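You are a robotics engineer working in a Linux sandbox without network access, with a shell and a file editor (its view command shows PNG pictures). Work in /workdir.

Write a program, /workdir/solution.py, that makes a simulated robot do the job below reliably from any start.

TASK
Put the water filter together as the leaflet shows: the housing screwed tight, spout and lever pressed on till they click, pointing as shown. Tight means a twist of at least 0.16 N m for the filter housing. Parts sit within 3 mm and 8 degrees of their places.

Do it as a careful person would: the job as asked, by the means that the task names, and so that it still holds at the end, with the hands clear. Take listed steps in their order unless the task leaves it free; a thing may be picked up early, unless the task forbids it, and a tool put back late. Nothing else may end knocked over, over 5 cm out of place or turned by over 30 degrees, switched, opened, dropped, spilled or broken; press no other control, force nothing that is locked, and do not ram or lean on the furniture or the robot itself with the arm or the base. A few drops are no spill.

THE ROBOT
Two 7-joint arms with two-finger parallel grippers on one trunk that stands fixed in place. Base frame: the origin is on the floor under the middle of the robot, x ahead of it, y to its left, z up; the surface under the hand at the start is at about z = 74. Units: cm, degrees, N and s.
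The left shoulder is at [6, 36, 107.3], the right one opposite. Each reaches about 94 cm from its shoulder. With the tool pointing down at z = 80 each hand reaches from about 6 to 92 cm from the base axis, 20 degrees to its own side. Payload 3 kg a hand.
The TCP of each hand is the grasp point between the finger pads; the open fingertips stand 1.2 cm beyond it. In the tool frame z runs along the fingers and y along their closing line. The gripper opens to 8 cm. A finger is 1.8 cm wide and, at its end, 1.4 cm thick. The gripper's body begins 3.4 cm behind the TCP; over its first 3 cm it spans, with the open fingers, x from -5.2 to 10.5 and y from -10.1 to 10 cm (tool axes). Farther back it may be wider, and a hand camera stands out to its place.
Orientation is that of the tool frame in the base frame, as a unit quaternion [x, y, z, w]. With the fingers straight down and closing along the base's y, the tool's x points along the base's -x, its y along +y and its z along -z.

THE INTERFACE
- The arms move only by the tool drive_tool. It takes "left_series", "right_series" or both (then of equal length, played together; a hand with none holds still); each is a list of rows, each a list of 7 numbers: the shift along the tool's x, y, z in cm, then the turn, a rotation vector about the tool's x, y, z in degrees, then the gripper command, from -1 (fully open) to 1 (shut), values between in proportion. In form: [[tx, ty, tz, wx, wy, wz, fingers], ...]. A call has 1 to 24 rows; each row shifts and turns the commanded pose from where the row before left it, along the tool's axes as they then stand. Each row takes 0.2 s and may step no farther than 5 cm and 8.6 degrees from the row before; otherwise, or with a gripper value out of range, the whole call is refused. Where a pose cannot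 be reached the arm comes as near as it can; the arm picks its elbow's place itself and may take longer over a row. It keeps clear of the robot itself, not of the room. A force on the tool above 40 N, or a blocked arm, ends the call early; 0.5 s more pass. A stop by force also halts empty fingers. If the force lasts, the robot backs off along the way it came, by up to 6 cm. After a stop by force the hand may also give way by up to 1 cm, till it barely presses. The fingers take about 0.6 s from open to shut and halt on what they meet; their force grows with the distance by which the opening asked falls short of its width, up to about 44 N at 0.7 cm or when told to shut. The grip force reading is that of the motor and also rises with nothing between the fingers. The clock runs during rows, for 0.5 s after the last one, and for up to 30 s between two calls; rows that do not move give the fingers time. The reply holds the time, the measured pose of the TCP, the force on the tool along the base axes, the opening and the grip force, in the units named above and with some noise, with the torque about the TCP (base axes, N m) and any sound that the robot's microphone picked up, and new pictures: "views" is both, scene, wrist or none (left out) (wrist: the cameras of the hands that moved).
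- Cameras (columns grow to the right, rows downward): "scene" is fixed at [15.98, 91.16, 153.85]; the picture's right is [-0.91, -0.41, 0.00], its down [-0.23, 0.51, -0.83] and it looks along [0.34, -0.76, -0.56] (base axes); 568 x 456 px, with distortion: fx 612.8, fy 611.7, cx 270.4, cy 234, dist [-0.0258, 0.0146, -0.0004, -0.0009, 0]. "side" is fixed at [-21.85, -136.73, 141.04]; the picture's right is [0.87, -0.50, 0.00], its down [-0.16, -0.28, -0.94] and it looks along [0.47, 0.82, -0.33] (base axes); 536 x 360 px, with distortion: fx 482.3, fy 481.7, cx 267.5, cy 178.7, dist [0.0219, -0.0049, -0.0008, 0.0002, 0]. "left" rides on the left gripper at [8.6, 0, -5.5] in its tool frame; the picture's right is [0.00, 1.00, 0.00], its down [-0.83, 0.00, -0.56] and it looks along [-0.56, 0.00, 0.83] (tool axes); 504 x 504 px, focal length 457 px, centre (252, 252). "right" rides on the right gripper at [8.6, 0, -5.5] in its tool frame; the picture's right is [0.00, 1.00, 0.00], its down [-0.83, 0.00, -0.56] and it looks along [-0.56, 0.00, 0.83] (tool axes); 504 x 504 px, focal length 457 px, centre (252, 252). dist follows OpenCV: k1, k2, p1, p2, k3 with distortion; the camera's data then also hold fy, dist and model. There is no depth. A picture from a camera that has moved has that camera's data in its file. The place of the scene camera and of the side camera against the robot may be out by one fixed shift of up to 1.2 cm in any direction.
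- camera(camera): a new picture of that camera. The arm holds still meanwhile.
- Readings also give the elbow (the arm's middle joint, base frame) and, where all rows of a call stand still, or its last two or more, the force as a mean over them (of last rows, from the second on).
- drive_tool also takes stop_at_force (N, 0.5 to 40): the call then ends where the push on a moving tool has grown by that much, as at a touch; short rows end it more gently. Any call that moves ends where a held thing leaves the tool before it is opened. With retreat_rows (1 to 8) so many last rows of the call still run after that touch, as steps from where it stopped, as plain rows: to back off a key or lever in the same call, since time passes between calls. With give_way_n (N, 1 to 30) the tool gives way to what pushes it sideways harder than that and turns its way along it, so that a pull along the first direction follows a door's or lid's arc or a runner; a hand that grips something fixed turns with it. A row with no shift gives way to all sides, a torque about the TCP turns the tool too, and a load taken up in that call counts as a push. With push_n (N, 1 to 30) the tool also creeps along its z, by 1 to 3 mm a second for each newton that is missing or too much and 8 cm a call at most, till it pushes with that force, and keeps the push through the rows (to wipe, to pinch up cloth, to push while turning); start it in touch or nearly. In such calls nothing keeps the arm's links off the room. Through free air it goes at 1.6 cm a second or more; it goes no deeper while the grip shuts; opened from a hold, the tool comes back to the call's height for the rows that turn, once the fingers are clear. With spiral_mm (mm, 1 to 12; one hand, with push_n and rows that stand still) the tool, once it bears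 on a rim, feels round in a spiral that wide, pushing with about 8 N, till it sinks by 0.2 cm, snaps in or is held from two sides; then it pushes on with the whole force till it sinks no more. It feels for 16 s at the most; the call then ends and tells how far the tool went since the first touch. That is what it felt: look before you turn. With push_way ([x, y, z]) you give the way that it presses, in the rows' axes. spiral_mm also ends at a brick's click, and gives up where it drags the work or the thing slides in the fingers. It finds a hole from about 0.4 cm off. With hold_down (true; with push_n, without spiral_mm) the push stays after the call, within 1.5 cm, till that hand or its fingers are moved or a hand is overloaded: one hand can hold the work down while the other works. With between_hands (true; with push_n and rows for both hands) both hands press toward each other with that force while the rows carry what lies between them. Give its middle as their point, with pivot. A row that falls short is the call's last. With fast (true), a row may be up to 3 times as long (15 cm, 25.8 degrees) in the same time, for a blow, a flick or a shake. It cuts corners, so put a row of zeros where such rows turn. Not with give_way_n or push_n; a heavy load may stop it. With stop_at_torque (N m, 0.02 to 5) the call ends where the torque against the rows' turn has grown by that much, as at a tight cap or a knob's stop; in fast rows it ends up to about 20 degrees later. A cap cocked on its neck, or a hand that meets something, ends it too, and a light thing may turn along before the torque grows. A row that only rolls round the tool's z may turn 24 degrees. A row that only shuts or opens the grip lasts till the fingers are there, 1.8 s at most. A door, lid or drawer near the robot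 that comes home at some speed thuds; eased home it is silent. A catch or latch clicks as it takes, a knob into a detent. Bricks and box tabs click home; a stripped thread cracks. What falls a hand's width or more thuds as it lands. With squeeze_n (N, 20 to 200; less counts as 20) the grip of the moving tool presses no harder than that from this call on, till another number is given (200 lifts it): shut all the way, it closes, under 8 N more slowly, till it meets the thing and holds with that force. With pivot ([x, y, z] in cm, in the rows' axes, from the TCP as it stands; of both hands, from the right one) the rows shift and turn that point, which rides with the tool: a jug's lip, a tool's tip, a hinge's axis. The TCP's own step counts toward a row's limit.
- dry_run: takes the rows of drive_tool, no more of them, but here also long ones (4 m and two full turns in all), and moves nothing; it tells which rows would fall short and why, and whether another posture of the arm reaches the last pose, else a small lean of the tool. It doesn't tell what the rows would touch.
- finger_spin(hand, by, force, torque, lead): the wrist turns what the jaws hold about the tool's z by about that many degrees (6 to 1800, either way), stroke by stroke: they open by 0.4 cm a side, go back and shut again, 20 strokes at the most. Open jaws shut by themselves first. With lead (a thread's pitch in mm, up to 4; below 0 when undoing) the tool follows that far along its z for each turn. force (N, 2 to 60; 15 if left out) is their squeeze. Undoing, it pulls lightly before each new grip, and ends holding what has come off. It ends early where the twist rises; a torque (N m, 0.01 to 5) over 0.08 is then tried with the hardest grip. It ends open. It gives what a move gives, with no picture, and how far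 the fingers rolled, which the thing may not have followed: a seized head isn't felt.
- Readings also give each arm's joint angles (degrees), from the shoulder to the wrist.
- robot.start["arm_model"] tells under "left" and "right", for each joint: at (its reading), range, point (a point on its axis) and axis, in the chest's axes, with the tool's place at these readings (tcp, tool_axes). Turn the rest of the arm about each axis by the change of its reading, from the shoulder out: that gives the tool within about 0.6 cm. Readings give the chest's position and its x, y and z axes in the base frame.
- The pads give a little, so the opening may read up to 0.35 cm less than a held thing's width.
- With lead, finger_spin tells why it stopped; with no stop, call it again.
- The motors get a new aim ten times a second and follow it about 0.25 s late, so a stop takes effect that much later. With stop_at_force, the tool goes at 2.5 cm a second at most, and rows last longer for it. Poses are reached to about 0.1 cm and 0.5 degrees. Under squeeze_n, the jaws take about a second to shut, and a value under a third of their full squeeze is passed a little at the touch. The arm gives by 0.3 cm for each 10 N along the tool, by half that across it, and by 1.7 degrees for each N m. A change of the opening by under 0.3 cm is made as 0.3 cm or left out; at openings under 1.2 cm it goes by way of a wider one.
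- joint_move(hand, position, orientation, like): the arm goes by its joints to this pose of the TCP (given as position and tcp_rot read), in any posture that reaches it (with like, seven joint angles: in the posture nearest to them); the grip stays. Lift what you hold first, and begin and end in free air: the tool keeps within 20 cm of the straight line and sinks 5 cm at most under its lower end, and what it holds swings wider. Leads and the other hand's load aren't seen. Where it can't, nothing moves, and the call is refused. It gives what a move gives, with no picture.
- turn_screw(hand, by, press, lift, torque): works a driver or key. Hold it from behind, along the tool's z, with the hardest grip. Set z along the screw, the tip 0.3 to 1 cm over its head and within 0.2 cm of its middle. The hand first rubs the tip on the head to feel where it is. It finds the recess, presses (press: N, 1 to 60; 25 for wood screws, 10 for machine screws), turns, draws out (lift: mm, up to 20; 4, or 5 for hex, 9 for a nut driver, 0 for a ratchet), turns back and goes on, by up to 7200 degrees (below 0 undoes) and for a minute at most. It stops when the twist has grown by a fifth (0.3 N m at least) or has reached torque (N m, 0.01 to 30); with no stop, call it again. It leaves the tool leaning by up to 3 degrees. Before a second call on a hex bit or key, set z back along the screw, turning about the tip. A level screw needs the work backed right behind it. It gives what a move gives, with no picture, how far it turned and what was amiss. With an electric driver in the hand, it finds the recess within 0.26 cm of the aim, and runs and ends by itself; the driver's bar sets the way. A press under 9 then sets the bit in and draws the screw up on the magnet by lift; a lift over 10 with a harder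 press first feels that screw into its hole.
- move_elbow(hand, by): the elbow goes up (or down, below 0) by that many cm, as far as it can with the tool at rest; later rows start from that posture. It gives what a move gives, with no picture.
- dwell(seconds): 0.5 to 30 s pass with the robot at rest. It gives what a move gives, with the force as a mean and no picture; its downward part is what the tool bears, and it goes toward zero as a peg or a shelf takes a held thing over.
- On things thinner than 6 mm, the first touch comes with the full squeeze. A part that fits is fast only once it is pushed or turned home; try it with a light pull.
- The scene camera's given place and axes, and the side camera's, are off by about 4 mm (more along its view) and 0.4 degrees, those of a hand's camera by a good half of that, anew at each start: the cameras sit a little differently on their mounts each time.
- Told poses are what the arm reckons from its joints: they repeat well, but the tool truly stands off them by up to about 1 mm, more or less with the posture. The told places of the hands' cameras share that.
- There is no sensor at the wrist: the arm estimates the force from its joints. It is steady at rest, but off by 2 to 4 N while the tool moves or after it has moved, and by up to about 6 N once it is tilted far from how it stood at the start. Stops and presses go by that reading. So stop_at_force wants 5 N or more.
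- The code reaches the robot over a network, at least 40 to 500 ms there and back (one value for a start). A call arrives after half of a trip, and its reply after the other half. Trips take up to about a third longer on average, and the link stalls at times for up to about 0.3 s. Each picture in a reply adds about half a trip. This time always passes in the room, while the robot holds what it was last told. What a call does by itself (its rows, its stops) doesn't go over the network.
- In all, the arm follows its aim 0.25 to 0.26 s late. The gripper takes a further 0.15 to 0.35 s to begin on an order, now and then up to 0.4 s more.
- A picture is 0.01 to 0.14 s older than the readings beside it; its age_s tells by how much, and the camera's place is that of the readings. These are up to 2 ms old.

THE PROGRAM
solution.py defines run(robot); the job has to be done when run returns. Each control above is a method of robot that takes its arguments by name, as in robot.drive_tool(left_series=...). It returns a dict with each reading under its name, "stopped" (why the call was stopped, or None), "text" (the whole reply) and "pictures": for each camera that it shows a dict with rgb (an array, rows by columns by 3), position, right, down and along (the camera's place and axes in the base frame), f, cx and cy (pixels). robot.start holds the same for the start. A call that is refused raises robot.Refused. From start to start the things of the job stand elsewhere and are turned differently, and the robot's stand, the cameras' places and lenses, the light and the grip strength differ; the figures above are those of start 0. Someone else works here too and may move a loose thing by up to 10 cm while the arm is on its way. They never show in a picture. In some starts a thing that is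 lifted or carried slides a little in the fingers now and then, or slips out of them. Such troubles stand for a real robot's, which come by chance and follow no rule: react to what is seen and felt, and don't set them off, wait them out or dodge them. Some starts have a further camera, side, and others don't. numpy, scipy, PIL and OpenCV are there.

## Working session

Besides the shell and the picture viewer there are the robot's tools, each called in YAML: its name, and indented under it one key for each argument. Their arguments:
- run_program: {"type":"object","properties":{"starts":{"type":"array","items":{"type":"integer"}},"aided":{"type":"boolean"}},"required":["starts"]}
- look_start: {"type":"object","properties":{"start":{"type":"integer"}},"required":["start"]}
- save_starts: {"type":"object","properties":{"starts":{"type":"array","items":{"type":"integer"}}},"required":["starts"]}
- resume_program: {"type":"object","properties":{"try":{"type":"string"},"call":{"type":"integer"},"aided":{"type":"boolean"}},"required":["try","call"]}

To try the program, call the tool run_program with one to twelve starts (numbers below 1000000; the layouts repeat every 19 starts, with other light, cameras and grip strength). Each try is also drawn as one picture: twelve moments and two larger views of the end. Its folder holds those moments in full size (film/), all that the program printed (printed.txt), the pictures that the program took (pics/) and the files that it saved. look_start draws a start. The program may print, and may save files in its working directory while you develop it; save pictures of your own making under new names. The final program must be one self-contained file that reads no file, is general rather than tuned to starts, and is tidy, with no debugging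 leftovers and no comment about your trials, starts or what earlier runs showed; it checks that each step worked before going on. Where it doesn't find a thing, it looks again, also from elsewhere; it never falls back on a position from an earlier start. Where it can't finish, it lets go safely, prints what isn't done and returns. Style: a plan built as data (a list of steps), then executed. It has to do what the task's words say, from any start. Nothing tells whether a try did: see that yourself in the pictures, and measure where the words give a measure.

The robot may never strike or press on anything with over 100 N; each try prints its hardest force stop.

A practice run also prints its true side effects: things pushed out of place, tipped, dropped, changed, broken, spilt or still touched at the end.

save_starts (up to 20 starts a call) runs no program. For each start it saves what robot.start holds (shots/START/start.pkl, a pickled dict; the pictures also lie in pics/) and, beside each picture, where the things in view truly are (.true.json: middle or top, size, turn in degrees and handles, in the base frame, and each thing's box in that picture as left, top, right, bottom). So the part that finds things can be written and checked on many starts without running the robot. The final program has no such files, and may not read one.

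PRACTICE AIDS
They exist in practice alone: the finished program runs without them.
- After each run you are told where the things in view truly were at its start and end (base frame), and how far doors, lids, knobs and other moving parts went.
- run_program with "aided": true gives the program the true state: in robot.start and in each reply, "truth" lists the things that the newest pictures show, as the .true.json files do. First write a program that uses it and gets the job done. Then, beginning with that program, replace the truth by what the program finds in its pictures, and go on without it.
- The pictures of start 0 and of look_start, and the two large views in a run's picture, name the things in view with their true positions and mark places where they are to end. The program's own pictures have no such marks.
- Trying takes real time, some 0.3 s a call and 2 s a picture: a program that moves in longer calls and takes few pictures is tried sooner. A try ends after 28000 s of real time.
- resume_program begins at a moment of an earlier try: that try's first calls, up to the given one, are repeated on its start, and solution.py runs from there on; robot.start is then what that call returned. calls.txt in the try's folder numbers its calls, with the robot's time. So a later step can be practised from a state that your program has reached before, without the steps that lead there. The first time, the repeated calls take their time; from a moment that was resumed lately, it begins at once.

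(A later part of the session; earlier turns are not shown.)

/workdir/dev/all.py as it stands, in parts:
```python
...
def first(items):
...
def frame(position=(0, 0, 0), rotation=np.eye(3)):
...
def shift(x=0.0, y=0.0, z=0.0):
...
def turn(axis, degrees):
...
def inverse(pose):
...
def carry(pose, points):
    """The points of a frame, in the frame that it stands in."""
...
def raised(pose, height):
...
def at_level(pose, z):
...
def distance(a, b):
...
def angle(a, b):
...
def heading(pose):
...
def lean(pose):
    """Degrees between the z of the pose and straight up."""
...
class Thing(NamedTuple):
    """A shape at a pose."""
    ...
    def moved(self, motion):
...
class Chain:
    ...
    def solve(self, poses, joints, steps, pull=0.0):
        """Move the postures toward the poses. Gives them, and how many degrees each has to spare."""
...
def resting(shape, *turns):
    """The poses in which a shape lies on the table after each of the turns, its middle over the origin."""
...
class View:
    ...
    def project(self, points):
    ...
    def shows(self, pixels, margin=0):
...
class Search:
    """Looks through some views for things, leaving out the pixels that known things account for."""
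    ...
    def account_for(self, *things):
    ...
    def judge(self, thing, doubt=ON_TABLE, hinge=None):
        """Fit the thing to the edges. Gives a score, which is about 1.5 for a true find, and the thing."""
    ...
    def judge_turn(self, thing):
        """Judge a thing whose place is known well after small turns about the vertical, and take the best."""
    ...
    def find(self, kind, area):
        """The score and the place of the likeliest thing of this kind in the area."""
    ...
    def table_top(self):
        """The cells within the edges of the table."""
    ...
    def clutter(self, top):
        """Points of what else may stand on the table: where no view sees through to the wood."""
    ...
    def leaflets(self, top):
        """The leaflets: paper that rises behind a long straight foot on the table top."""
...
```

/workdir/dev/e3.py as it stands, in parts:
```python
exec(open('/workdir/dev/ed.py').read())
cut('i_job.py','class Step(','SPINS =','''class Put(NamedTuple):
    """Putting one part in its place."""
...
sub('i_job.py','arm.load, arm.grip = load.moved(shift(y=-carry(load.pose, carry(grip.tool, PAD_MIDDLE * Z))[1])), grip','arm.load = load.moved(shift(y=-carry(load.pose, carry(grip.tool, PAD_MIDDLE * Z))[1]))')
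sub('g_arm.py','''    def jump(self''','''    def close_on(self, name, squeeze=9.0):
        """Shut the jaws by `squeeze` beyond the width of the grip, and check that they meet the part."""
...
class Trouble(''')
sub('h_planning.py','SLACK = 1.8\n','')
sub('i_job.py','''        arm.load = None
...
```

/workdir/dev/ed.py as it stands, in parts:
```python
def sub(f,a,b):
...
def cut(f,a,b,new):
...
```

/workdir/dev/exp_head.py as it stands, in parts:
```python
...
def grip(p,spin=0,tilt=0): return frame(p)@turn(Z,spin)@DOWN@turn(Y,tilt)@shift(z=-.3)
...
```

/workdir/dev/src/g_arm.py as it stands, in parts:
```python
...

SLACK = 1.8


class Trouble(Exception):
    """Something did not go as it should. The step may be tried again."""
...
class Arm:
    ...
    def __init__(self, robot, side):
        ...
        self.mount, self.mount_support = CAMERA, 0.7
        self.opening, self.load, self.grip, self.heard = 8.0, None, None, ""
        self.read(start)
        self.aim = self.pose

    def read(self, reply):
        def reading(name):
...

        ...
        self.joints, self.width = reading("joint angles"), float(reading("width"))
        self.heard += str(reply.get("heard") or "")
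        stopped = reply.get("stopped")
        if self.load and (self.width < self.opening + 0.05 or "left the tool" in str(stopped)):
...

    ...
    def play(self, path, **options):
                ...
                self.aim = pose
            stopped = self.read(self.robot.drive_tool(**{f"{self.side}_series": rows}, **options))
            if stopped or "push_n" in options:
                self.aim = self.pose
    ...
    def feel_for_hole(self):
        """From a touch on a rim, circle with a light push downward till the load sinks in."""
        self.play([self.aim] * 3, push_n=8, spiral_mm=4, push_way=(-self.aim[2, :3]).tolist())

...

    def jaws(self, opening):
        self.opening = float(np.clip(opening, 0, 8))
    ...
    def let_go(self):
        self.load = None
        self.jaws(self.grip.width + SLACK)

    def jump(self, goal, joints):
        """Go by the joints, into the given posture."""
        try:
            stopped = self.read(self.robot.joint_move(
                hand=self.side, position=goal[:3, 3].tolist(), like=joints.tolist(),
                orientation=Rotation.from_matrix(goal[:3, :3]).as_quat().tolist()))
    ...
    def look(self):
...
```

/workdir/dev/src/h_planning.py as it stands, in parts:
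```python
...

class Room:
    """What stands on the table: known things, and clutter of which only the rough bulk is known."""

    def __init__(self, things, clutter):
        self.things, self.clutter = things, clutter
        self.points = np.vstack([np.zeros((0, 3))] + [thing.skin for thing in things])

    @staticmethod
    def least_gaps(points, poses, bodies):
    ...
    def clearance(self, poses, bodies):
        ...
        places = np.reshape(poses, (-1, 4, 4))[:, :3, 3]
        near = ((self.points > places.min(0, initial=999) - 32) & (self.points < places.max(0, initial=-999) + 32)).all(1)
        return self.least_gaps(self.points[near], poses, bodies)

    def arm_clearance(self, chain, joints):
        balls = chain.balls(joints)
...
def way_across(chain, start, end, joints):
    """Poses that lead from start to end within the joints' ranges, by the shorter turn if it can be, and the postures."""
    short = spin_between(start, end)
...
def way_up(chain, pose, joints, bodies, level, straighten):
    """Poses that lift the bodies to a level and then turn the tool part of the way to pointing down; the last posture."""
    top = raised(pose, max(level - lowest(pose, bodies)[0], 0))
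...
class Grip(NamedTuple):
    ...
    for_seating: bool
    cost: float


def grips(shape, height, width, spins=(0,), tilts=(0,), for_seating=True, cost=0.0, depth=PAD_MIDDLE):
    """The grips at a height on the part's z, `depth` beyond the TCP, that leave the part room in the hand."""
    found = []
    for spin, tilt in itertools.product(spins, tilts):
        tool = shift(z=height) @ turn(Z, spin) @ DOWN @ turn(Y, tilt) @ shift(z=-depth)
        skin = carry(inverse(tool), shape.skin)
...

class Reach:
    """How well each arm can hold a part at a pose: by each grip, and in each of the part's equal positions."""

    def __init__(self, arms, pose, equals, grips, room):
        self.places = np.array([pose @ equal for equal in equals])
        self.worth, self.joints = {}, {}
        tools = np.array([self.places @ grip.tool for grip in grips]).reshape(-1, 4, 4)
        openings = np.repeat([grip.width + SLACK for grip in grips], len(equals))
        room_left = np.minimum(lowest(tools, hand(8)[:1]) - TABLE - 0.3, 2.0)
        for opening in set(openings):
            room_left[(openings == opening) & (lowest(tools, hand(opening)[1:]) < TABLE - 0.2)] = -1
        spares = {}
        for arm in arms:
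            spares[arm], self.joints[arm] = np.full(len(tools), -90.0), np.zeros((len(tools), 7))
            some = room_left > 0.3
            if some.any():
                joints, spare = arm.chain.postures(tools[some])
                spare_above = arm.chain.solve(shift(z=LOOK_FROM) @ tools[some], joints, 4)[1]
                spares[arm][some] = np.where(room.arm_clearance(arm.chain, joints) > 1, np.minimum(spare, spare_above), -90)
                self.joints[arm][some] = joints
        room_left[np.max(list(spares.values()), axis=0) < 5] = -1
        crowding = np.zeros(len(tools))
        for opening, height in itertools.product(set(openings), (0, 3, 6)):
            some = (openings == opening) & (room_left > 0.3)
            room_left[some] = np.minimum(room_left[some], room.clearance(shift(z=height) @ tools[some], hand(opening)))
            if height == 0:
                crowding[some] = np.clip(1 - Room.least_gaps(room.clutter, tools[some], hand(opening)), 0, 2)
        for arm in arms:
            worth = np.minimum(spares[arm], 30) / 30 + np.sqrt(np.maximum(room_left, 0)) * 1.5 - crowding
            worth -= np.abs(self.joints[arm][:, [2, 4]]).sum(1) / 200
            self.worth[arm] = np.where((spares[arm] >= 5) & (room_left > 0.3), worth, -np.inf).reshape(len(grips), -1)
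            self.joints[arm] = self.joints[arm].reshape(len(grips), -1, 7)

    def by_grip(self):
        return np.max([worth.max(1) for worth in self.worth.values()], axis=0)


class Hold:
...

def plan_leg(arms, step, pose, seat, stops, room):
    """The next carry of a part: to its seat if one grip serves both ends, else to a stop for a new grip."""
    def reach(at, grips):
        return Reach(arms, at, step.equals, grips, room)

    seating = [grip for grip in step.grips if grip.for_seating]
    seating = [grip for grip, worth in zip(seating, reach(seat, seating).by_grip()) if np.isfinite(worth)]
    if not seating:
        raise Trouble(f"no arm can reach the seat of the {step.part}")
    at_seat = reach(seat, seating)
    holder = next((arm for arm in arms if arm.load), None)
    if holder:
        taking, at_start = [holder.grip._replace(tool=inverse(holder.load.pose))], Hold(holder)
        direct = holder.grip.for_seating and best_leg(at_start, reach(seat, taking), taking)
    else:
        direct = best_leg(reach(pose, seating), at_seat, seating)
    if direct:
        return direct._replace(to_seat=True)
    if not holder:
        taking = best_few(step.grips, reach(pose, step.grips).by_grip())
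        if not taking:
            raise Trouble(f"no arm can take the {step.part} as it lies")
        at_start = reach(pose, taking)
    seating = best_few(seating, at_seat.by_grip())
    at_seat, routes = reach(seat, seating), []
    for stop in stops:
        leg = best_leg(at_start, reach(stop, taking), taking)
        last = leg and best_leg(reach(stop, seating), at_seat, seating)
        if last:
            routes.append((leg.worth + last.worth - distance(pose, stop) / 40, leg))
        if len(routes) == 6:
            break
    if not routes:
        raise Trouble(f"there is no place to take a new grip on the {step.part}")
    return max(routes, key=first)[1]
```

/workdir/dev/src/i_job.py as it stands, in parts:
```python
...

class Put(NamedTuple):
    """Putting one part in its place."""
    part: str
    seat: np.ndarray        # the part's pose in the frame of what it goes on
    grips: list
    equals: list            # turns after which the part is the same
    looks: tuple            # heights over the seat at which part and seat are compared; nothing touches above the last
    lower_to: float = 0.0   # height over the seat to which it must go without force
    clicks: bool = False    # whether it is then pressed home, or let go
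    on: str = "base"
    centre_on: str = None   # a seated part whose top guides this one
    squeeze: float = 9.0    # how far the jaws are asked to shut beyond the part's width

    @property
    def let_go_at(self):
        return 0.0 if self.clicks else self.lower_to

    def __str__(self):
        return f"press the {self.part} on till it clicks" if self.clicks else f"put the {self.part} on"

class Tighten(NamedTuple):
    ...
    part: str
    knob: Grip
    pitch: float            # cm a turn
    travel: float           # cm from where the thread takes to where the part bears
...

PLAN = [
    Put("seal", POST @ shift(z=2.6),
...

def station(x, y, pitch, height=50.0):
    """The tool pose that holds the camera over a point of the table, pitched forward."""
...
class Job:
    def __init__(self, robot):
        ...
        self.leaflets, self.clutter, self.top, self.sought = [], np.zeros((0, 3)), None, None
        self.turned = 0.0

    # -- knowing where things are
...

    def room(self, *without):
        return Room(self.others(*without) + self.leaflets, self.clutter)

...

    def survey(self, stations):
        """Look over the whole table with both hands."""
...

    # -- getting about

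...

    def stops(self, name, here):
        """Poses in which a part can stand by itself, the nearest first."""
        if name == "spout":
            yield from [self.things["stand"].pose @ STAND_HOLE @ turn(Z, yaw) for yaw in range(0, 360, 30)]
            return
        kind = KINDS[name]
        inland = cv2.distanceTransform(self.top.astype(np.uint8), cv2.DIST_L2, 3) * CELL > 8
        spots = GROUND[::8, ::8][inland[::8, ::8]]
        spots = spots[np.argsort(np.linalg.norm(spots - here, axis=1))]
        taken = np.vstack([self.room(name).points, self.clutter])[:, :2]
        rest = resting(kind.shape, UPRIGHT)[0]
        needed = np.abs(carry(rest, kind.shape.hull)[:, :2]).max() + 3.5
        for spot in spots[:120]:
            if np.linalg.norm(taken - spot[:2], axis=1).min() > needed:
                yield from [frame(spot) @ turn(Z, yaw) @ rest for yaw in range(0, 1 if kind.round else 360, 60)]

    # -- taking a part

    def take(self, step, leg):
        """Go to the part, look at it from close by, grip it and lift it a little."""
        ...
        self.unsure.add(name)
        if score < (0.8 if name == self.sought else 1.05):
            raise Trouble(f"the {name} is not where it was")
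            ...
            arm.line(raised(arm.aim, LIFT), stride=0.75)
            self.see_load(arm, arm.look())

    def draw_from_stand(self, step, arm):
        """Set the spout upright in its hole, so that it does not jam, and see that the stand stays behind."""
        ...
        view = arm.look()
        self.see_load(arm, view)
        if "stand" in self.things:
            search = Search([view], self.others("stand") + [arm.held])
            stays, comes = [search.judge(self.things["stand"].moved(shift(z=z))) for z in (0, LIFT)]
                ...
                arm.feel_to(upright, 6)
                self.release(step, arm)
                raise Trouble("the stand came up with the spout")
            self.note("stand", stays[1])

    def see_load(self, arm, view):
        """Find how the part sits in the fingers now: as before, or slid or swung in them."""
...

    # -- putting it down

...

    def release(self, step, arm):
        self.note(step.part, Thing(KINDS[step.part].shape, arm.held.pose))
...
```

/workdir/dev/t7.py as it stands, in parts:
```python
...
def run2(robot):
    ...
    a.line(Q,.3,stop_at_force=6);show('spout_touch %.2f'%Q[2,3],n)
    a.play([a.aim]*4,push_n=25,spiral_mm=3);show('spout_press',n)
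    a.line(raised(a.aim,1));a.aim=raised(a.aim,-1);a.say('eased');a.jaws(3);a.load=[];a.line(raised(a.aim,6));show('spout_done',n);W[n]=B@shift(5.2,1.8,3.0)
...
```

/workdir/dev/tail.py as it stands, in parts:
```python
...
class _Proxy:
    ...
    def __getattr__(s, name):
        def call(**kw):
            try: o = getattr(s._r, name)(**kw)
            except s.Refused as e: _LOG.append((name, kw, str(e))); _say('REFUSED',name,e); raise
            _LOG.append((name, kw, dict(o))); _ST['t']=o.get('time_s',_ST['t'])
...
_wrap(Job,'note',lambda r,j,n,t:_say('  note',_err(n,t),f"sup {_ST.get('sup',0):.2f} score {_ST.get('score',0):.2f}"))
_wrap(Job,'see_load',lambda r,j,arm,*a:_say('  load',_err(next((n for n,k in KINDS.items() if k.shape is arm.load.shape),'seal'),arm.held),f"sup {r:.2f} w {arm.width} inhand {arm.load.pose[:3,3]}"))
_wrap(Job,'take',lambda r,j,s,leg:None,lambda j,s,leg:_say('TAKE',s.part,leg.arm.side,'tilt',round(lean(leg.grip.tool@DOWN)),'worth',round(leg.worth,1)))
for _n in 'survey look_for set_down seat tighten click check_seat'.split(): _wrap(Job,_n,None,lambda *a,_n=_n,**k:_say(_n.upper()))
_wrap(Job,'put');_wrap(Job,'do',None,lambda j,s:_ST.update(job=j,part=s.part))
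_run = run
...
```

```bash
cd /workdir/dev; cp -r src src_027; cat > e28.py <<'E'
from ed import *
# ---- arm
sub('g_arm.py','SLACK = 1.8\n\n\n','\n')
sub('g_arm.py','''    def jaws(self, opening):''','''    def roll_room(self, way):
        """Degrees that the wrist can still roll about the tool's z, forward (1) or back (-1)."""
        rising = way * self.chain.axes[6] @ self.chain.tool[:3, 2] > 0
        return self.chain.high[6] - self.joints[6] if rising else self.joints[6] - self.chain.low[6]

    def ease_off(self):
        """Take back the part of a push that is still bent into the arm."""
        self.play([at_level(self.aim, max(self.aim[2, 3], self.pose[2, 3]))])

    def jaws(self, opening):''')
sub('g_arm.py','self.jaws(self.grip.width + SLACK)','self.jaws(self.grip.opening)')
sub('g_arm.py','spiral_mm=4','spiral_mm=3')
sub('g_arm.py','''    def jump(self, goal, joints):''','''    def reaches(self, goal):
        return self.chain.postures([goal])[1][0] > 4

    def jump(self, goal, joints):''')
# ---- planning
cut('h_planning.py','class Room:','    @staticmethod','''class Room:
    """What stands on the table: known things, taken as smaller by `leeway`, and clutter known by its rough bulk."""

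    def __init__(self, things, clutter, leeway=0.0):
        self.things, self.clutter, self.leeway = things, clutter, leeway
        self.points = np.vstack([np.zeros((0, 3))] + [thing.skin for thing in things])

''')
cut('h_planning.py','        near = ((self.points >','    def arm_clearance','''        low, high = places.min(0, initial=999) - 32, places.max(0, initial=-999) + 32
        near = ((self.points > low) & (self.points < high)).all(1)
        return self.least_gaps(self.points[near], poses, bodies) + self.leeway

''')
sub('h_planning.py','''    """Poses that lead from start to end within the joints' ranges, by the shorter turn if it can be, and the postures."""''','''    """Poses and postures that lead from start to end within the joints' ranges, by the shorter turn if it can be."""''')
sub('h_planning.py','''    """Poses that lift the bodies to a level and then turn the tool part of the way to pointing down; the last posture."""''','''    """Poses that lift the bodies to a level and then turn the tool toward pointing down, and the last posture."""''')
sub('h_planning.py','''    cost: float

''','''    cost: float
    slack: float = 1.8

    @property
    def opening(self):
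        return min(self.width + self.slack, 8.0)

''')
sub('h_planning.py','[grip.width + SLACK for grip in grips]','[grip.opening for grip in grips]')
cut('h_planning.py','class Reach:','    def by_grip','''class Reach:
    """How well each arm can hold a part at a pose: by each grip, and in each of the part's equal positions."""

    def __init__(self, arms, pose, equals, grips, room):
        self.places = np.array([pose @ equal for equal in equals])
        tools = np.array([self.places @ grip.tool for grip in grips]).reshape(-1, 4, 4)
        openings = np.repeat([grip.opening for grip in grips], len(equals))
        gaps = np.minimum(lowest(tools, hand(8)[:1]) - TABLE - 0.3, 2.0)
        for opening in set(openings):
            gaps[(openings == opening) & (lowest(tools, hand(opening)[1:]) < TABLE - 0.2)] = -1
        postures = {arm: self.postures(arm.chain, tools, gaps > 0.3, room) for arm in arms}
        gaps[np.max([spare for _, spare in postures.values()], axis=0) < 5] = -1
        crowding = np.zeros(len(tools))
        for opening, height in itertools.product(set(openings), (0, 3, 6)):
            some = (openings == opening) & (gaps > 0.3)
            gaps[some] = np.minimum(gaps[some], room.clearance(shift(z=height) @ tools[some], hand(opening)))
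            if height == 0:
                crowding[some] = np.clip(1 - Room.least_gaps(room.clutter, tools[some], hand(opening)), 0, 2)
        self.worth, self.joints = {}, {}
        for arm, (joints, spare) in postures.items():
            worth = np.minimum(spare, 30) / 30 + np.sqrt(np.maximum(gaps, 0)) * 1.5 - crowding
            worth -= np.abs(joints[:, [2, 4]]).sum(1) / 200
            self.worth[arm] = np.where((spare >= 5) & (gaps > 0.3), worth, -np.inf).reshape(len(grips), -1)
            self.joints[arm] = joints.reshape(len(grips), -1, 7)

    @staticmethod
    def postures(chain, tools, some, room):
        """The postures for some of the tool poses, and the degrees that they have to spare there and just above."""
        joints, spare = np.zeros((len(tools), 7)), np.full(len(tools), -90.0)
        if some.any():
            joints[some], there = chain.postures(tools[some])
            above = chain.solve(shift(z=LOOK_FROM) @ tools[some], joints[some], 4)[1]
            spare[some] = np.where(room.arm_clearance(chain, joints[some]) > 1, np.minimum(there, above), -90)
        return joints, spare

''')
cut('h_planning.py','def plan_leg(',None,'''def plan_leg(arms, step, pose, seat, stops, room):
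    """The next carry of a part: to its seat if one grip serves both ends, else to a stop for a new grip, else None."""
    def reach(at, grips):
        return Reach(arms, at, step.equals, grips, room)

    seating = [grip for grip in step.grips if grip.for_seating]
    seating = [grip for grip, worth in zip(seating, reach(seat, seating).by_grip()) if np.isfinite(worth)]
    if not seating:
        return None
    at_seat = reach(seat, seating)
    holder = next((arm for arm in arms if arm.load), None)
    if holder:
        taking, at_start = [holder.grip._replace(tool=inverse(holder.load.pose))], Hold(holder)
        direct = holder.grip.for_seating and best_leg(at_start, reach(seat, taking), taking)
    else:
        direct = best_leg(reach(pose, seating), at_seat, seating)
    if direct:
        return direct._replace(to_seat=True)
    if not holder:
        taking = best_few(step.grips, reach(pose, step.grips).by_grip())
        if not taking:
            return None
        at_start = reach(pose, taking)
    seating = best_few(seating, at_seat.by_grip())
    at_seat, routes, dead_ends = reach(seat, seating), [], []
    for stop in stops:
        leg = best_leg(at_start, reach(stop, taking), taking)
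        last = leg and best_leg(reach(stop, seating), at_seat, seating)
        if last:
            routes.append((leg.worth + last.worth - distance(pose, stop) / 40, leg))
        elif leg and distance(pose, stop) > 5:
            dead_ends.append((leg.worth, leg))
        if len(routes) == 6:
            break
    return max(routes or dead_ends or [(0, None)], key=first)[1]
''')
# ---- job
cut('i_job.py','class Put(','    @property\n    def let_go_at','''class Put(NamedTuple):
    """Putting one part in its place."""
    part: str
    seat: np.ndarray        # the part's pose in the frame of what it goes on
    grips: list
    equals: list            # turns after which the part is the same
    looks: tuple            # heights over the seat at which part and seat are compared; nothing touches above the last
    lower_to: float = 0.0   # height over the seat to which it is lowered
    short_by: float = 0.3   # how far above that it may come to a stop
    pushes: tuple = (6, 12)  # N with which it is lowered straight, before it feels round for the way in
    clicks: bool = False    # whether it is then pressed home, or let go
    on: str = "base"
    centre_on: str = None   # a seated part whose top guides this one
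    squeeze: float = 9.0    # how far the jaws are asked to shut beyond the part's width

''')
sub('i_job.py','''    def __str__(self):
        return f"press the''','''    def in_a_crowd(self):
        """The same step with the jaws opened less, and more turns of the hand to choose from."""
        yaws = (0, -5, 5) if KINDS[self.part].round else (0,)
        return self._replace(grips=[grip._replace(slack=0.9) for grip in self.grips],
                             equals=[equal @ turn(Z, yaw) for equal in self.equals for yaw in yaws])

    def __str__(self):
        return f"press the''')
sub('i_job.py','''    knob: Grip
''','''    seat: np.ndarray        # the part's pose in the frame of the base, before the first turn
    knob: Grip
''')
cut('i_job.py','PLAN = [','def station(','''def spare_grips(shape, height, width, tilts, **more):
    """Grips for standing a part up or getting it out of a crowd."""
    return grips(shape, height, width, tilts=tilts, for_seating=False, **more)


ASIDE = (-30, -15, 15, 30)
ON_THREAD = POST @ shift(z=3.4)

PLAN = [
    Put("seal", POST @ shift(z=2.6),
        grips(SEAL, 1.05, 2.6)
        + spare_grips(SEAL, 1.4, 2.6, (-45, -38))
        + spare_grips(SEAL, 1.2, 2.6, ASIDE),
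        either_way_up(1.2), looks=(5.3, 3.7), lower_to=1.45, short_by=1.4, pushes=(6,), squeeze=0.35),
    Put("cartridge", POST @ shift(z=3.8),
        grips(CARTRIDGE, 4.2, 3.4)
        + spare_grips(CARTRIDGE, 5.9, 3.4, (-45, -50))
        + spare_grips(CARTRIDGE, 5.9, 3.4, (0, -70, -90) + ASIDE, cost=1.0),
        either_way_up(7.3), looks=(4.2, 2.5)),
    Put("sleeve", POST @ shift(z=2.6),
        grips(SLEEVE, 5.4, 5.0)
        + spare_grips(SLEEVE, 6.8, 5.0, (-45, -55))
        + spare_grips(SLEEVE, 7.2, 5.0, (0, -70, -90) + ASIDE, cost=1.0),
        either_way_up(8.4), looks=(10.8, 9.0), centre_on="cartridge"),
    Put("stopper", POST @ shift(z=10.1),
        grips(STOPPER, 2.4, 1.8)
        + spare_grips(STOPPER, 2.4, 1.8, ASIDE, cost=1.0),
        SPINS, looks=(3.6, 1.6), centre_on="cartridge"),
    Put("housing", ON_THREAD,
        grips(HOUSING, 12.2, 3.8)
        + spare_grips(HOUSING, 12.35, 3.8, (-45, -55, -65, -78, -90), depth=0.5)
        + spare_grips(HOUSING, 12.35, 3.8, (45, 55, 65), depth=0.5, cost=0.7)
        + spare_grips(HOUSING, 9.0, 7.0, (-55, -70), depth=0.8, cost=2.0)
        + spare_grips(HOUSING, 6.0, 7.0, (-90, 90), depth=0.8, cost=2.0),
        SPINS, looks=(11.2, 1.1)),
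    Tighten("housing", ON_THREAD, first(grips(HOUSING, 12.4, 3.8)), pitch=0.3, travel=0.75, push=16, twist=0.3),
    Put("spout", SOCKET @ shift(z=3.1),
        grips(SPOUT, 8.4, 0.9, tilts=(0, -6, 6, -12, 12))
        + grips(SPOUT, 8.4, 0.9, spins=(-15, 15, 165, 195), tilts=(0, -12, 12), cost=2.0)
        + spare_grips(SPOUT, 5.0, 0.9, (60, 55, -45, -40), spins=(90, 270), depth=1.0, cost=2.0),
        [UPRIGHT], looks=(4.0, 2.1), lower_to=0.25, clicks=True),
    Put("lever", STEM @ shift(z=3.15),
        grips(LEVER, 1.35, 2.5, spins=range(0, 360, 6), tilts=(-35, -30, -25, 0, 15, 20, 25, 30)),
        [UPRIGHT], looks=(3.8, 1.6), lower_to=0.3, short_by=0.25, clicks=True),
]

STATIONS = [[(34, 33, 20), (34, 6, 20), (52, 16, 14)],
            [(30, 18, 8), (44, 42, 10), (50, 4, 4), (54, 28, 8)]]
LIFT = 2.2
FOUND, STILL_THERE, SITS = 1.1, 0.85, 0.7
MOST_ROUNDS, MOST_TROUBLES, MOST_STROKES = 30, 8, 30


''')
sub('i_job.py','''        self.turned = 0.0
''','''        self.turned, self.faults = 0.0, []
''')
sub('i_job.py','''    def room(self, *without):
        return Room(self.others(*without) + self.leaflets, self.clutter)''','''    def room(self, *without, leeway=0.0):
        return Room(self.others(*without) + self.leaflets, self.clutter, leeway)''')
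cut('i_job.py','    def survey(','    # -- getting about','''    def views_from(self, arm, poses):
        """Pictures from those of the tool poses that the arm can get to."""
        views = []
        for pose in filter(arm.reaches, poses):
            self.swing(self.use(arm), pose)
            views.append(arm.look())
            views[-1].in_front += [arm.held] if arm.load else []
        return views

    def survey(self, places):
        """Look over the whole table with both hands."""
        views = [view for side, sign in (("left", 1), ("right", -1))
                 for view in self.views_from(self.arms[side], [station(x, sign * y, pitch) for x, y, pitch in places])]
        search = Search(views, [])
        self.top = search.table_top() | (self.top is not None and self.top)
        self.leaflets = self.leaflets or search.leaflets(self.top)
        search.account_for(*self.leaflets)
        self.recognise(search, self.top)
        self.clutter = search.clutter(self.top)

    def recognise(self, search, area):
        """Check the things that the views should show, and search the area for those that are missing."""
        loose = [name for name in KINDS if name not in self.seated]
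        for name in loose:
            thing = self.things.get(name)
            if thing is not None and any(view.shows(view.project(thing.hull)).mean() > 0.8 for view in search.views):
                score, seen = Search(search.views, self.others(name)).judge(thing)
                self.unsure.add(name)
                if score > FOUND:
                    self.note(name, seen)
        search.account_for(*self.others(*self.unsure))
        for name in [name for name in loose if name in self.unsure]:
            score, thing = search.find(KINDS[name], area)
            if name == "spout" and "stand" not in self.unsure:
                stood = Thing(SPOUT, self.things["stand"].pose @ IN_STAND)
                self.things.setdefault(name, stood)
                in_stand, stood = search.judge(stood)
                score, thing = max((score, thing), (in_stand + FOUND - STILL_THERE, stood), key=first)
            if score > FOUND:
                self.note(name, thing)
                search.account_for(thing)

    def look_near(self, name):
        """Look from above round the place where the thing was last."""
        x, y, _ = self.things[name].middle
        arm = self.arms["left" if y > 0 else "right"]
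        views = self.views_from(arm, [station(np.clip(x - 14, 30, 54), y + side, 16, 44) for side in (-7, 7)])
        if views:
            near = np.hypot(GROUND[..., 0] - x, GROUND[..., 1] - y) < 25
            self.recognise(Search(views, self.leaflets), self.top & near)

    def look_for(self, name):
        """Look where the thing was last, then over the whole table, then from other places."""
        self.sought = name
        if name in self.things:
            self.look_near(name)
        for places in STATIONS:
            if name in self.unsure:
                self.survey(places)
        if name in self.unsure:
            raise Trouble(f"the {name} is not to be seen")

''')
cut('i_job.py','    def stops(','    # -- taking a part','''    def stops(self, name, here):
        """Poses in which a part can rest on its way: first standing, then as it is turned now; the nearest first."""
        if name == "spout":
            holes = [self.things["stand"].pose @ STAND_HOLE] if "stand" not in self.unsure else []
            return [hole @ turn(Z, yaw) for hole in holes for yaw in range(0, 360, 30)]
        kind, spots, stops = KINDS[name], [], []
        inland = cv2.distanceTransform(self.top.astype(np.uint8), cv2.DIST_L2, 3) * CELL > 8
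        spots = GROUND[::8, ::8][inland[::8, ::8]]
        spots = spots[np.argsort(np.linalg.norm(spots - here.middle, axis=1))]
        taken = np.vstack([self.room(name).points, self.clutter])[:, :2]
        free = np.array([np.linalg.norm(taken - spot[:2], axis=1).min() for spot in spots])
        for tip in [UPRIGHT] + [LYING] * (kind.round and abs(lean(here.pose) - 90) < 30):
            rest = resting(kind.shape, tip)[0]
            roomy = spots[free > np.abs(carry(rest, kind.shape.hull)[:, :2]).max() + 3.5]
            yaws = [0] if kind.round and tip is UPRIGHT else range(0, 360, 60)
            stops += [frame(spot) @ turn(Z, yaw) @ rest for spot in roomy[:48 // len(yaws)] for yaw in yaws]
        return stops

''')
sub('i_job.py','kind, spots, stops = KINDS[name], [], []','kind, stops = KINDS[name], []')
sub('i_job.py','if score < (0.8 if name == self.sought else 1.05):','if score < STILL_THERE - 0.15 * (name == self.sought):')
sub('i_job.py','''        if "stand" in self.things:
            search''','''        if "stand" not in self.unsure:
            search''')
sub('i_job.py','''                self.release(step, arm)
                raise Trouble("the stand came''','''                self.release(step, arm, arm.held.pose)
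                raise Trouble("the stand came''')
sub('i_job.py','self.see_load(arm, arm.look())\n\n    def draw','self.see_load(step, arm, arm.look())\n\n    def draw')
sub('i_job.py','''        self.see_load(arm, view)
        if "stand"''','''        self.see_load(step, arm, view)
        if "stand"''')
cut('i_job.py','    def see_load(','    # -- putting it down','''    def see_load(self, step, arm, view):
        """Find how the part sits in the fingers now: as before, or slid, swung or twisted in them."""
        hinge, search = arm.aim @ shift(z=PAD_MIDDLE), Search([view], self.others())
        score, kept = search.judge(arm.held, np.array([0.06, 0.02, 0.01, 0.5, 0.7, 1.5]), hinge)
        loose = np.array([0.25, 0.03, 0.3, 0.6, 5.0, 2.0])
        guesses = [arm.held.moved(shift(z=-drop)) for drop in (0, 0.8, 1.6, 2.4)]
        better, slid = max([search.judge(guess, loose, hinge) for guess in guesses], key=first)
        if better > score + (0.08 if distance(slid.pose, kept.pose) > 0.25 else 0.18):
            score, kept = better, slid
        if not KINDS[step.part].round:
            better, twisted = search.judge_turn(kept)
            if better > score + 0.03 and angle(twisted.pose, kept.pose) > 1.5:
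                score, kept = better, twisted
        arm.load = kept.moved(inverse(arm.aim))
        return score

''')
cut('i_job.py','    def release(',None,'''    def release(self, step, arm, place):
        """Let go of the part, which then rests at the place."""
        self.note(step.part, Thing(KINDS[step.part].shape, place))
        arm.let_go()
        arm.line(raised(arm.aim, LOOK_FROM), stride=1.5)

    def set_down(self, step, leg):
        """Rest the part at a stop and let go of it."""
        arm = leg.arm
        if step.part == "spout":
            self.insert(step._replace(on="stand", seat=inverse(self.things["stand"].pose) @ leg.end, lower_to=0.1), leg)
        else:
            self.carry_to(arm, raised(leg.end, 2.0))
            self.see_load(step, arm, arm.look())
            tool = self.tool_for(step, arm, leg.end)
            arm.line(raised(tool, 1.2))
            arm.feel_to(raised(tool, -0.3), 5, 0.12)
        self.release(step, arm, leg.end)

    def compare(self, step, arm, doubt):
        """See the held part and its seat in one picture. Gives the part's pose in the frame of the seat."""
        view = arm.look()
        self.see_support(step.on, view, [arm.held], doubt)
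        self.see_load(step, arm, view)
        return inverse(self.seat_of(step)) @ arm.held.pose

    def line_up(self, step, arm):
        """Compare part and seat in pictures from lower and lower, till the part is right above it."""
        self.compare(step, arm, 0.35)
        for height in step.looks[-1:] * 3:
            tool = raised(self.tool_for(step, arm, self.seat_of(step)), height)
            arm.line(at_level(tool, max(tool[2, 3], arm.aim[2, 3] - 0.5)))
            if arm.aim[2, 3] > tool[2, 3] + 0.05 and arm.feel_to(tool, 6, 0.25) > 0.3:
                raise Trouble(f"the {step.part} met something above its seat")
            miss = self.compare(step, arm, 0.12)
            if np.linalg.norm(miss[:2, 3]) < 0.1 and lean(arm.held.pose) < 1.0:
                return

    def insert(self, step, leg):
        """Carry the part over its seat, line it up and lower it. True if it had to feel for the way in."""
        arm = leg.arm
        self.carry_to(arm, raised(leg.end, step.looks[0] - step.let_go_at))
        self.line_up(step, arm)
        tool = self.tool_for(step, arm, self.seat_of(step))
        arm.line(raised(tool, step.looks[-1] - 0.1))
        goal = raised(tool, step.lower_to)
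        blocked = all(arm.feel_to(goal, force, 0.15) > min(step.short_by, 0.3) for force in step.pushes)
        if blocked:
            arm.feel_for_hole()
        if arm.aim[2, 3] > goal[2, 3] + step.short_by:
            raise Trouble(f"the {step.part} does not go down to its seat")
        return blocked

    def point_right(self, step, arm):
        """Turn the part, which stands loose on its seat, the way that it is to point."""
        miss = self.compare(step, arm, 0.35)
        pivot = frame(arm.held.pose[:3, 3])
        arm.line(pivot @ turn(Z, -heading(miss)) @ inverse(pivot) @ arm.aim)

    def click(self, step, arm):
        """Press the part till it is heard to snap in, with a new grip if the first does not do it."""
        start = arm.aim
        for attempt, force in enumerate((26, 34, 34)):
            if attempt == 2 and not arm.clicked:
                load = arm.load
                arm.let_go()
                arm.line(start)
                arm.close_on(step.part)
                arm.load = load
            if not arm.clicked:
                arm.play([raised(arm.aim, -0.08 * k) for k in range(1, 25)], stop_at_force=force)
                arm.ease_off()
        if not arm.clicked:
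            self.release(step, arm, raised(self.seat_of(step), step.lower_to))
            raise Trouble(f"the {step.part} does not click")

    def seat(self, step, leg):
        """Put the part on its seat, let go and look whether it sits there."""
        arm, name = leg.arm, step.part
        arm.clicked = False
        had_to_feel = self.insert(step, leg)
        if step.clicks:
            if had_to_feel:
                self.point_right(step, arm)
            self.click(step, arm)
        self.release(step, arm, self.seat_of(step))
        self.seated.append(name)
        seen = self.see_seated(name, arm.look(), 0.35)
        off = abs(heading(inverse(self.seat_of(step)) @ self.things[name].pose))
        if step.clicks and seen and off > 8:
            self.faults.append(f"the {name} points {off:.0f} degrees off")
        if not step.clicks and not seen:
            self.rule_out_elsewhere(name)

    def see_seated(self, name, view, doubt):
        """Find the base, and the part on it, in a close view. False if the part does not show clearly."""
        self.see_support("base", view, [], doubt)
        search = Search([view], [])
        score, thing = search.judge(self.things[name], np.array([0.08, 0.08, 0.15, 0.5, 0.5, 3.0]))
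        if not KINDS[name].round:
            score, thing = search.judge_turn(thing)
        if score > SITS:
            self.note(name, thing)
        return score > SITS

    def rule_out_elsewhere(self, name):
        """A part that went on by feel but does not show clearly counts as seated if it lies nowhere around."""
        on_base = inverse(self.things["base"].pose) @ self.things[name].pose
        self.seated.remove(name)
        self.unsure.add(name)
        self.look_near(name)
        seat = self.things["base"].pose @ on_base
        if name not in self.unsure and distance(self.things[name].pose, seat) > 3:
            raise Trouble(f"the {name} has come off its seat")
        self.note(name, Thing(KINDS[name].shape, seat))
        self.seated.append(name)

    def next_leg(self, step):
        """Plan with room to spare if there is any, else with less."""
        here = self.holder.held if self.holder else self.things[step.part]
        seat, stops = raised(self.seat_of(step), step.let_go_at), self.stops(step.part, here)
        for way, leeway in ((step, 0.0), (step.in_a_crowd(), 0.1), (step.in_a_crowd(), 0.7)):
            leg = plan_leg(list(self.arms.values()), way, here.pose, seat, stops, self.room(step.part, leeway=leeway))
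            if leg:
                return leg
        self.unsure.update({step.part} if not self.holder else {"base"})
        raise Trouble(f"no hand can bring the {step.part} to its seat")

    def put(self, step):
        """Do what the part needs next: look for it, take it, or put it down. True once it is seated."""
        missing = self.unsure & {"base", step.part}
        if missing:
            self.look_for(min(missing))
        elif step.part not in self.seated:
            leg = self.next_leg(step)
            (self.take if not self.holder else self.seat if leg.to_seat else self.set_down)(step, leg)
        return step.part in self.seated

    # -- screwing

    def screwed(self, step):
        """The pose of the part as far as it is screwed down."""
        return raised(self.things["base"].pose @ step.seat, -min(step.pitch * self.turned / 360, step.travel))

    def knob_of(self, step, arm):
        """The tool pose on the knob, with the wrist as it stands."""
        tool = self.screwed(step) @ step.knob.tool
        return tool @ turn(Z, heading(inverse(tool) @ arm.aim))

    def go_to_knob(self, step):
        """Bring the hand that is best placed over the knob, unless one is there already. Gives its arm."""
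        arm = min(self.arms.values(), key=lambda arm: distance(arm.aim, self.screwed(step)))
        if distance(arm.aim, raised(self.knob_of(step, arm), LOOK_FROM)) > 3:
            reach = Reach(list(self.arms.values()), self.screwed(step), SPINS, [step.knob], self.room(step.part))
            leg = best_leg(reach, reach, [step.knob])
            if not leg:
                raise Trouble(f"no hand can reach the knob of the {step.part}")
            arm = self.use(leg.arm)
            self.swing(arm, raised(leg.start @ step.knob.tool, LOOK_FROM))
            self.see_support("base", arm.look(), [], 0.35)
        arm.grip = step.knob
        arm.let_go()
        return arm

    def grip_anew(self, step, arm):
        """Turn the open hand back as far as the wrist goes, clear of the part, and grip the knob."""
        arm.line(raised(self.knob_of(step, arm), 0.5))
        arm.roll(12 - arm.roll_room(-1), 22)
        arm.line(self.knob_of(step, arm))
        arm.close_on(step.part)

    def stroke(self, step, arm, degrees, rate):
        """Turn the knob while pressing on it. True if the twist stopped the stroke."""
        if arm.roll_room(1) < 30:
            arm.play([raised(arm.aim, 0.05 * step.push)])
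            arm.let_go()
            arm.aim = arm.pose
            self.grip_anew(step, arm)
        room = arm.roll_room(1)
        stopped = arm.roll(min(degrees, room - 8), rate, wait=4, push_n=step.push, stop_at_torque=step.twist)
        self.turned += room - arm.roll_room(1)
        return "torque" in str(stopped)

    def tighten(self, step):
        """Turn the part in strokes, slowly near the end, till it is down and two strokes in a row meet the twist."""
        if "base" in self.unsure:
            self.look_for("base")
        arm = self.go_to_knob(step)
        self.grip_anew(step, arm)
        expected, firm = 360 * step.travel / step.pitch, 0
        for _ in range(MOST_STROKES):
            free_run = expected - 140 - self.turned
            degrees, rate = (20, 2) if firm else (80, 4) if free_run < 30 else (min(free_run, 200), 10)
            firm = firm + 1 if self.stroke(step, arm, degrees, rate) else 0
            if firm == 2 or self.turned > expected + 400:
                break
        if firm < 2:
            raise Trouble(f"the {step.part} does not get tight")
        if self.turned < expected - 330:
            back = min(90, arm.roll_room(-1) - 8)
            arm.roll(-back, 6)
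            self.turned -= back
            raise Trouble(f"the {step.part} binds before it is down")
        self.release(step, arm, raised(self.things["base"].pose @ step.seat, -step.travel))
        self.see_seated(step.part, arm.look(), 0.5)
        return True

    # -- going through the plan

    def back_off(self):
        """Take the hands up and away from whatever they touch."""
        for arm in self.arms.values():
            if arm.aim[2, 3] < CRUISE:
                if arm.grip and not arm.load:
                    arm.let_go()
                arm.line(raised(arm.aim, 4), stride=1.5)

    def note_drop(self, step):
        arm = self.holder
        self.things[step.part], arm.load = Thing(KINDS[step.part].shape, arm.held.pose), None
        self.unsure.add(step.part)

    def do(self, step):
        """Work at the step till it is done. After a trouble, back off and go on from what is seen then."""
        work, troubles, shaken = self.put if isinstance(step, Put) else self.tighten, [], False
        for _ in range(MOST_ROUNDS):
            try:
                if shaken:
                    shaken = False
                    self.back_off()
                if work(step):
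                    return
            except Trouble as trouble:
                if isinstance(trouble, Dropped):
                    self.note_drop(step)
                troubles, shaken = troubles + [trouble], True
                if len(troubles) == MOST_TROUBLES:
                    break
        raise Trouble(troubles[-1] if troubles else "it makes no headway")

    def put_away(self, step):
        """Rest what a hand still holds on the table, or else on whatever is under it."""
        arm = self.holder
        here = [arm.grip._replace(tool=inverse(arm.load.pose))]
        for stop in self.stops(step.part, arm.held):
            leg = best_leg(Hold(arm), Reach([arm], stop, step.equals, here, self.room()), here)
            if leg:
                return self.set_down(step, leg)
        arm.feel_to(raised(arm.aim, TABLE - lowest(arm.aim, arm.bodies)[0]), 6)
        return self.release(step, arm, arm.held.pose)

    def wind_up(self, step):
        """Leave the hands empty and clear of the work, as far as that can be done."""
        chores = [self.back_off, lambda: self.holder and self.put_away(step)]
        for chore in chores + [functools.partial(self.use, arm) for arm in self.arms.values()]:
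            try:
                chore()
            except Dropped:
                self.note_drop(step)
            except Trouble as trouble:
                self.faults.append(str(trouble))


def run(robot):
    job = Job(robot)
    for number, step in enumerate(PLAN):
        try:
            job.do(step)
        except Trouble as trouble:
            job.faults += [f"{step}: {trouble}"] + [str(later) for later in PLAN[number + 1:]]
            break
    job.wind_up(step)
    for fault in job.faults:
        print("Not done:", fault)
''')
sub('g_arm.py','self.opening, self.load, self.grip, self.heard = 8.0, None, None, ""','self.opening, self.load, self.grip, self.clicked = 8.0, None, None, False')
sub('g_arm.py','''        self.heard += str(reply.get("heard") or "")
''','''        self.clicked |= any(sound in str(reply.get("heard")) for sound in ("snap", "click"))
''')
sub('g_arm.py','''            stopped = self.read(self.robot.drive_tool(**{f"{self.side}_series": rows}, **options))
''','''            stopped = self.order(self.robot.drive_tool, **{f"{self.side}_series": rows}, **options)
''')
cut('g_arm.py','''        try:
            stopped = self.read(self.robot.joint_move(''','''        self.aim = self.pose
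        if stopped:
            raise Trouble(f"the {self.side} arm did not get where it should: {stopped}")''','''        stopped = self.order(self.robot.joint_move, hand=self.side, position=goal[:3, 3].tolist(), like=joints.tolist(),
                             orientation=Rotation.from_matrix(goal[:3, :3]).as_quat().tolist())
''')
sub('g_arm.py','''    @property
    def held(self):''','''    def order(self, control, **arguments):
        """Make a call that moves the arm. Gives the reason if it was refused or stopped early."""
        try:
            return self.read(control(**arguments))
        except self.robot.Refused as refusal:
            return str(refusal)

    @property
    def held(self):''')
E
python e28.py && sed -i "s/_wrap(Job,'see_load',lambda r,j,arm,\*a:/_wrap(Job,'see_load',lambda r,j,st,arm,*a:/; s/click check_seat'/click see_seated point_right rule_out_elsewhere put_away look_near'/" tail.py && python - <<'E'
s=open('/workdir/dev/tail.py').read()
s=s.replace("""        def call(**kw):
""","""        def call(**kw):
            if len(_LOG)>650: raise RuntimeError('watchdog')
""")
s=s.replace("_wrap(Job,'put');","_wrap(Job,'put');_wrap(Job,'tighten');_wrap(Job,'see_seated',lambda r,*a:_say('  seen',r));_wrap(Job,'stroke',lambda r,j,*a:_say('  turned',round(j.turned),r));")
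open('/workdir/dev/tail.py','w').write(s)
E
./build.sh; awk 'length>120{print FILENAME":"FNR": "length}' src/*.py; cat p1.py
```

```text
1796 ../solution.py
src/f_find.py:48: 121
src/f_find.py:95: 123
src/f_find.py:115: 124
t0=__import__('time').time()
exec(open('/workdir/dev/lib.py').read());print('import',time.time()-t0,"")
class R: pass
for s in range(int(sys.argv[1]),int(sys.argv[2])):
    r=R();r.start=pickle.load(open(f'/workdir/shots/{s}/start.pkl','rb'));J=Job(r);T=layout(s)
    lf=[t for f in glob.glob(f'/workdir/shots/{s}/pics/*.true.json')+glob.glob(f'/workdir/shots/{s+19}/pics/*.true.json') for t in json.load(open(f))['things'] if t['name']=='leaflet' and abs(t['centre'][1])<25]
    J.leaflets=[Thing(LEAFLET,frame(t['centre'][:2]+[74])@turn(Z,t['yaw']+90)@shift(-9.6)) for t in lf[:1]]
    for n,k in KINDS.items():
        if k.shape in T: J.note(n,T[k.shape])
    if 'stand' in J.things: J.note('spout',Thing(SPOUT,J.things['stand'].pose@IN_STAND))
    J.top=(GROUND[...,0]>J.things['base'].middle[0]-28)&(GROUND[...,1]<35);out=[];t0=time.time()
    for st in PLAN:
        if not isinstance(st,Put): J.things['housing']=J.things['housing'].moved(shift(z=-.8));continue
        if st.part not in J.things: out.append(st.part+' ?');J.note(st.part,Thing(KINDS[st.part].shape,J.seat_of(st)));continue
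        for k in range(3):
            try:
                t=J.things[st.part];A=list(J.arms.values());seat=raised(J.seat_of(st),st.let_go_at)
                leg=plan_leg(A,st,t.pose,seat,J.stops(st.part,t.middle),J.room(st.part));w=leg.worth
                a=leg.arm;a.aim=raised(leg.start@leg.grip.tool,2.2);a.joints=a.chain.postures([a.aim])[0][0];a.width=leg.grip.width;t=J.things.pop(st.part);a.load=Thing(t.shape,inverse(leg.grip.tool));a.grip=leg.grip
                leg=plan_leg(A,st,a.held.pose,seat,J.stops(st.part,t.middle),J.room(st.part));fin=leg.to_seat
            except Trouble as e: out.append('FAIL '+str(e));J.note(st.part,Thing(KINDS[st.part].shape,J.seat_of(st)));[setattr(a,'load',None) for a in A];break
            p=way_by_rows(a,raised(leg.end,st.looks[0]-st.let_go_at if fin else 2)@leg.grip.tool,J.room())
            out.append(f"{st.part[:4]}{'' if fin else '>'} {a.side[0]}{w:.1f} t{np.degrees(np.arctan2(leg.grip.tool[2,0],-leg.grip.tool[2,2])):.0f} "+('NOWAY' if p is None else f'{len(p)}r z{max(lowest(p,[a.load]))-74:.0f}'));J.note(st.part,Thing(t.shape,leg.end));a.load=None
            if fin: break
    print(s,' | '.join(out),round(time.time()-t0,1))
```

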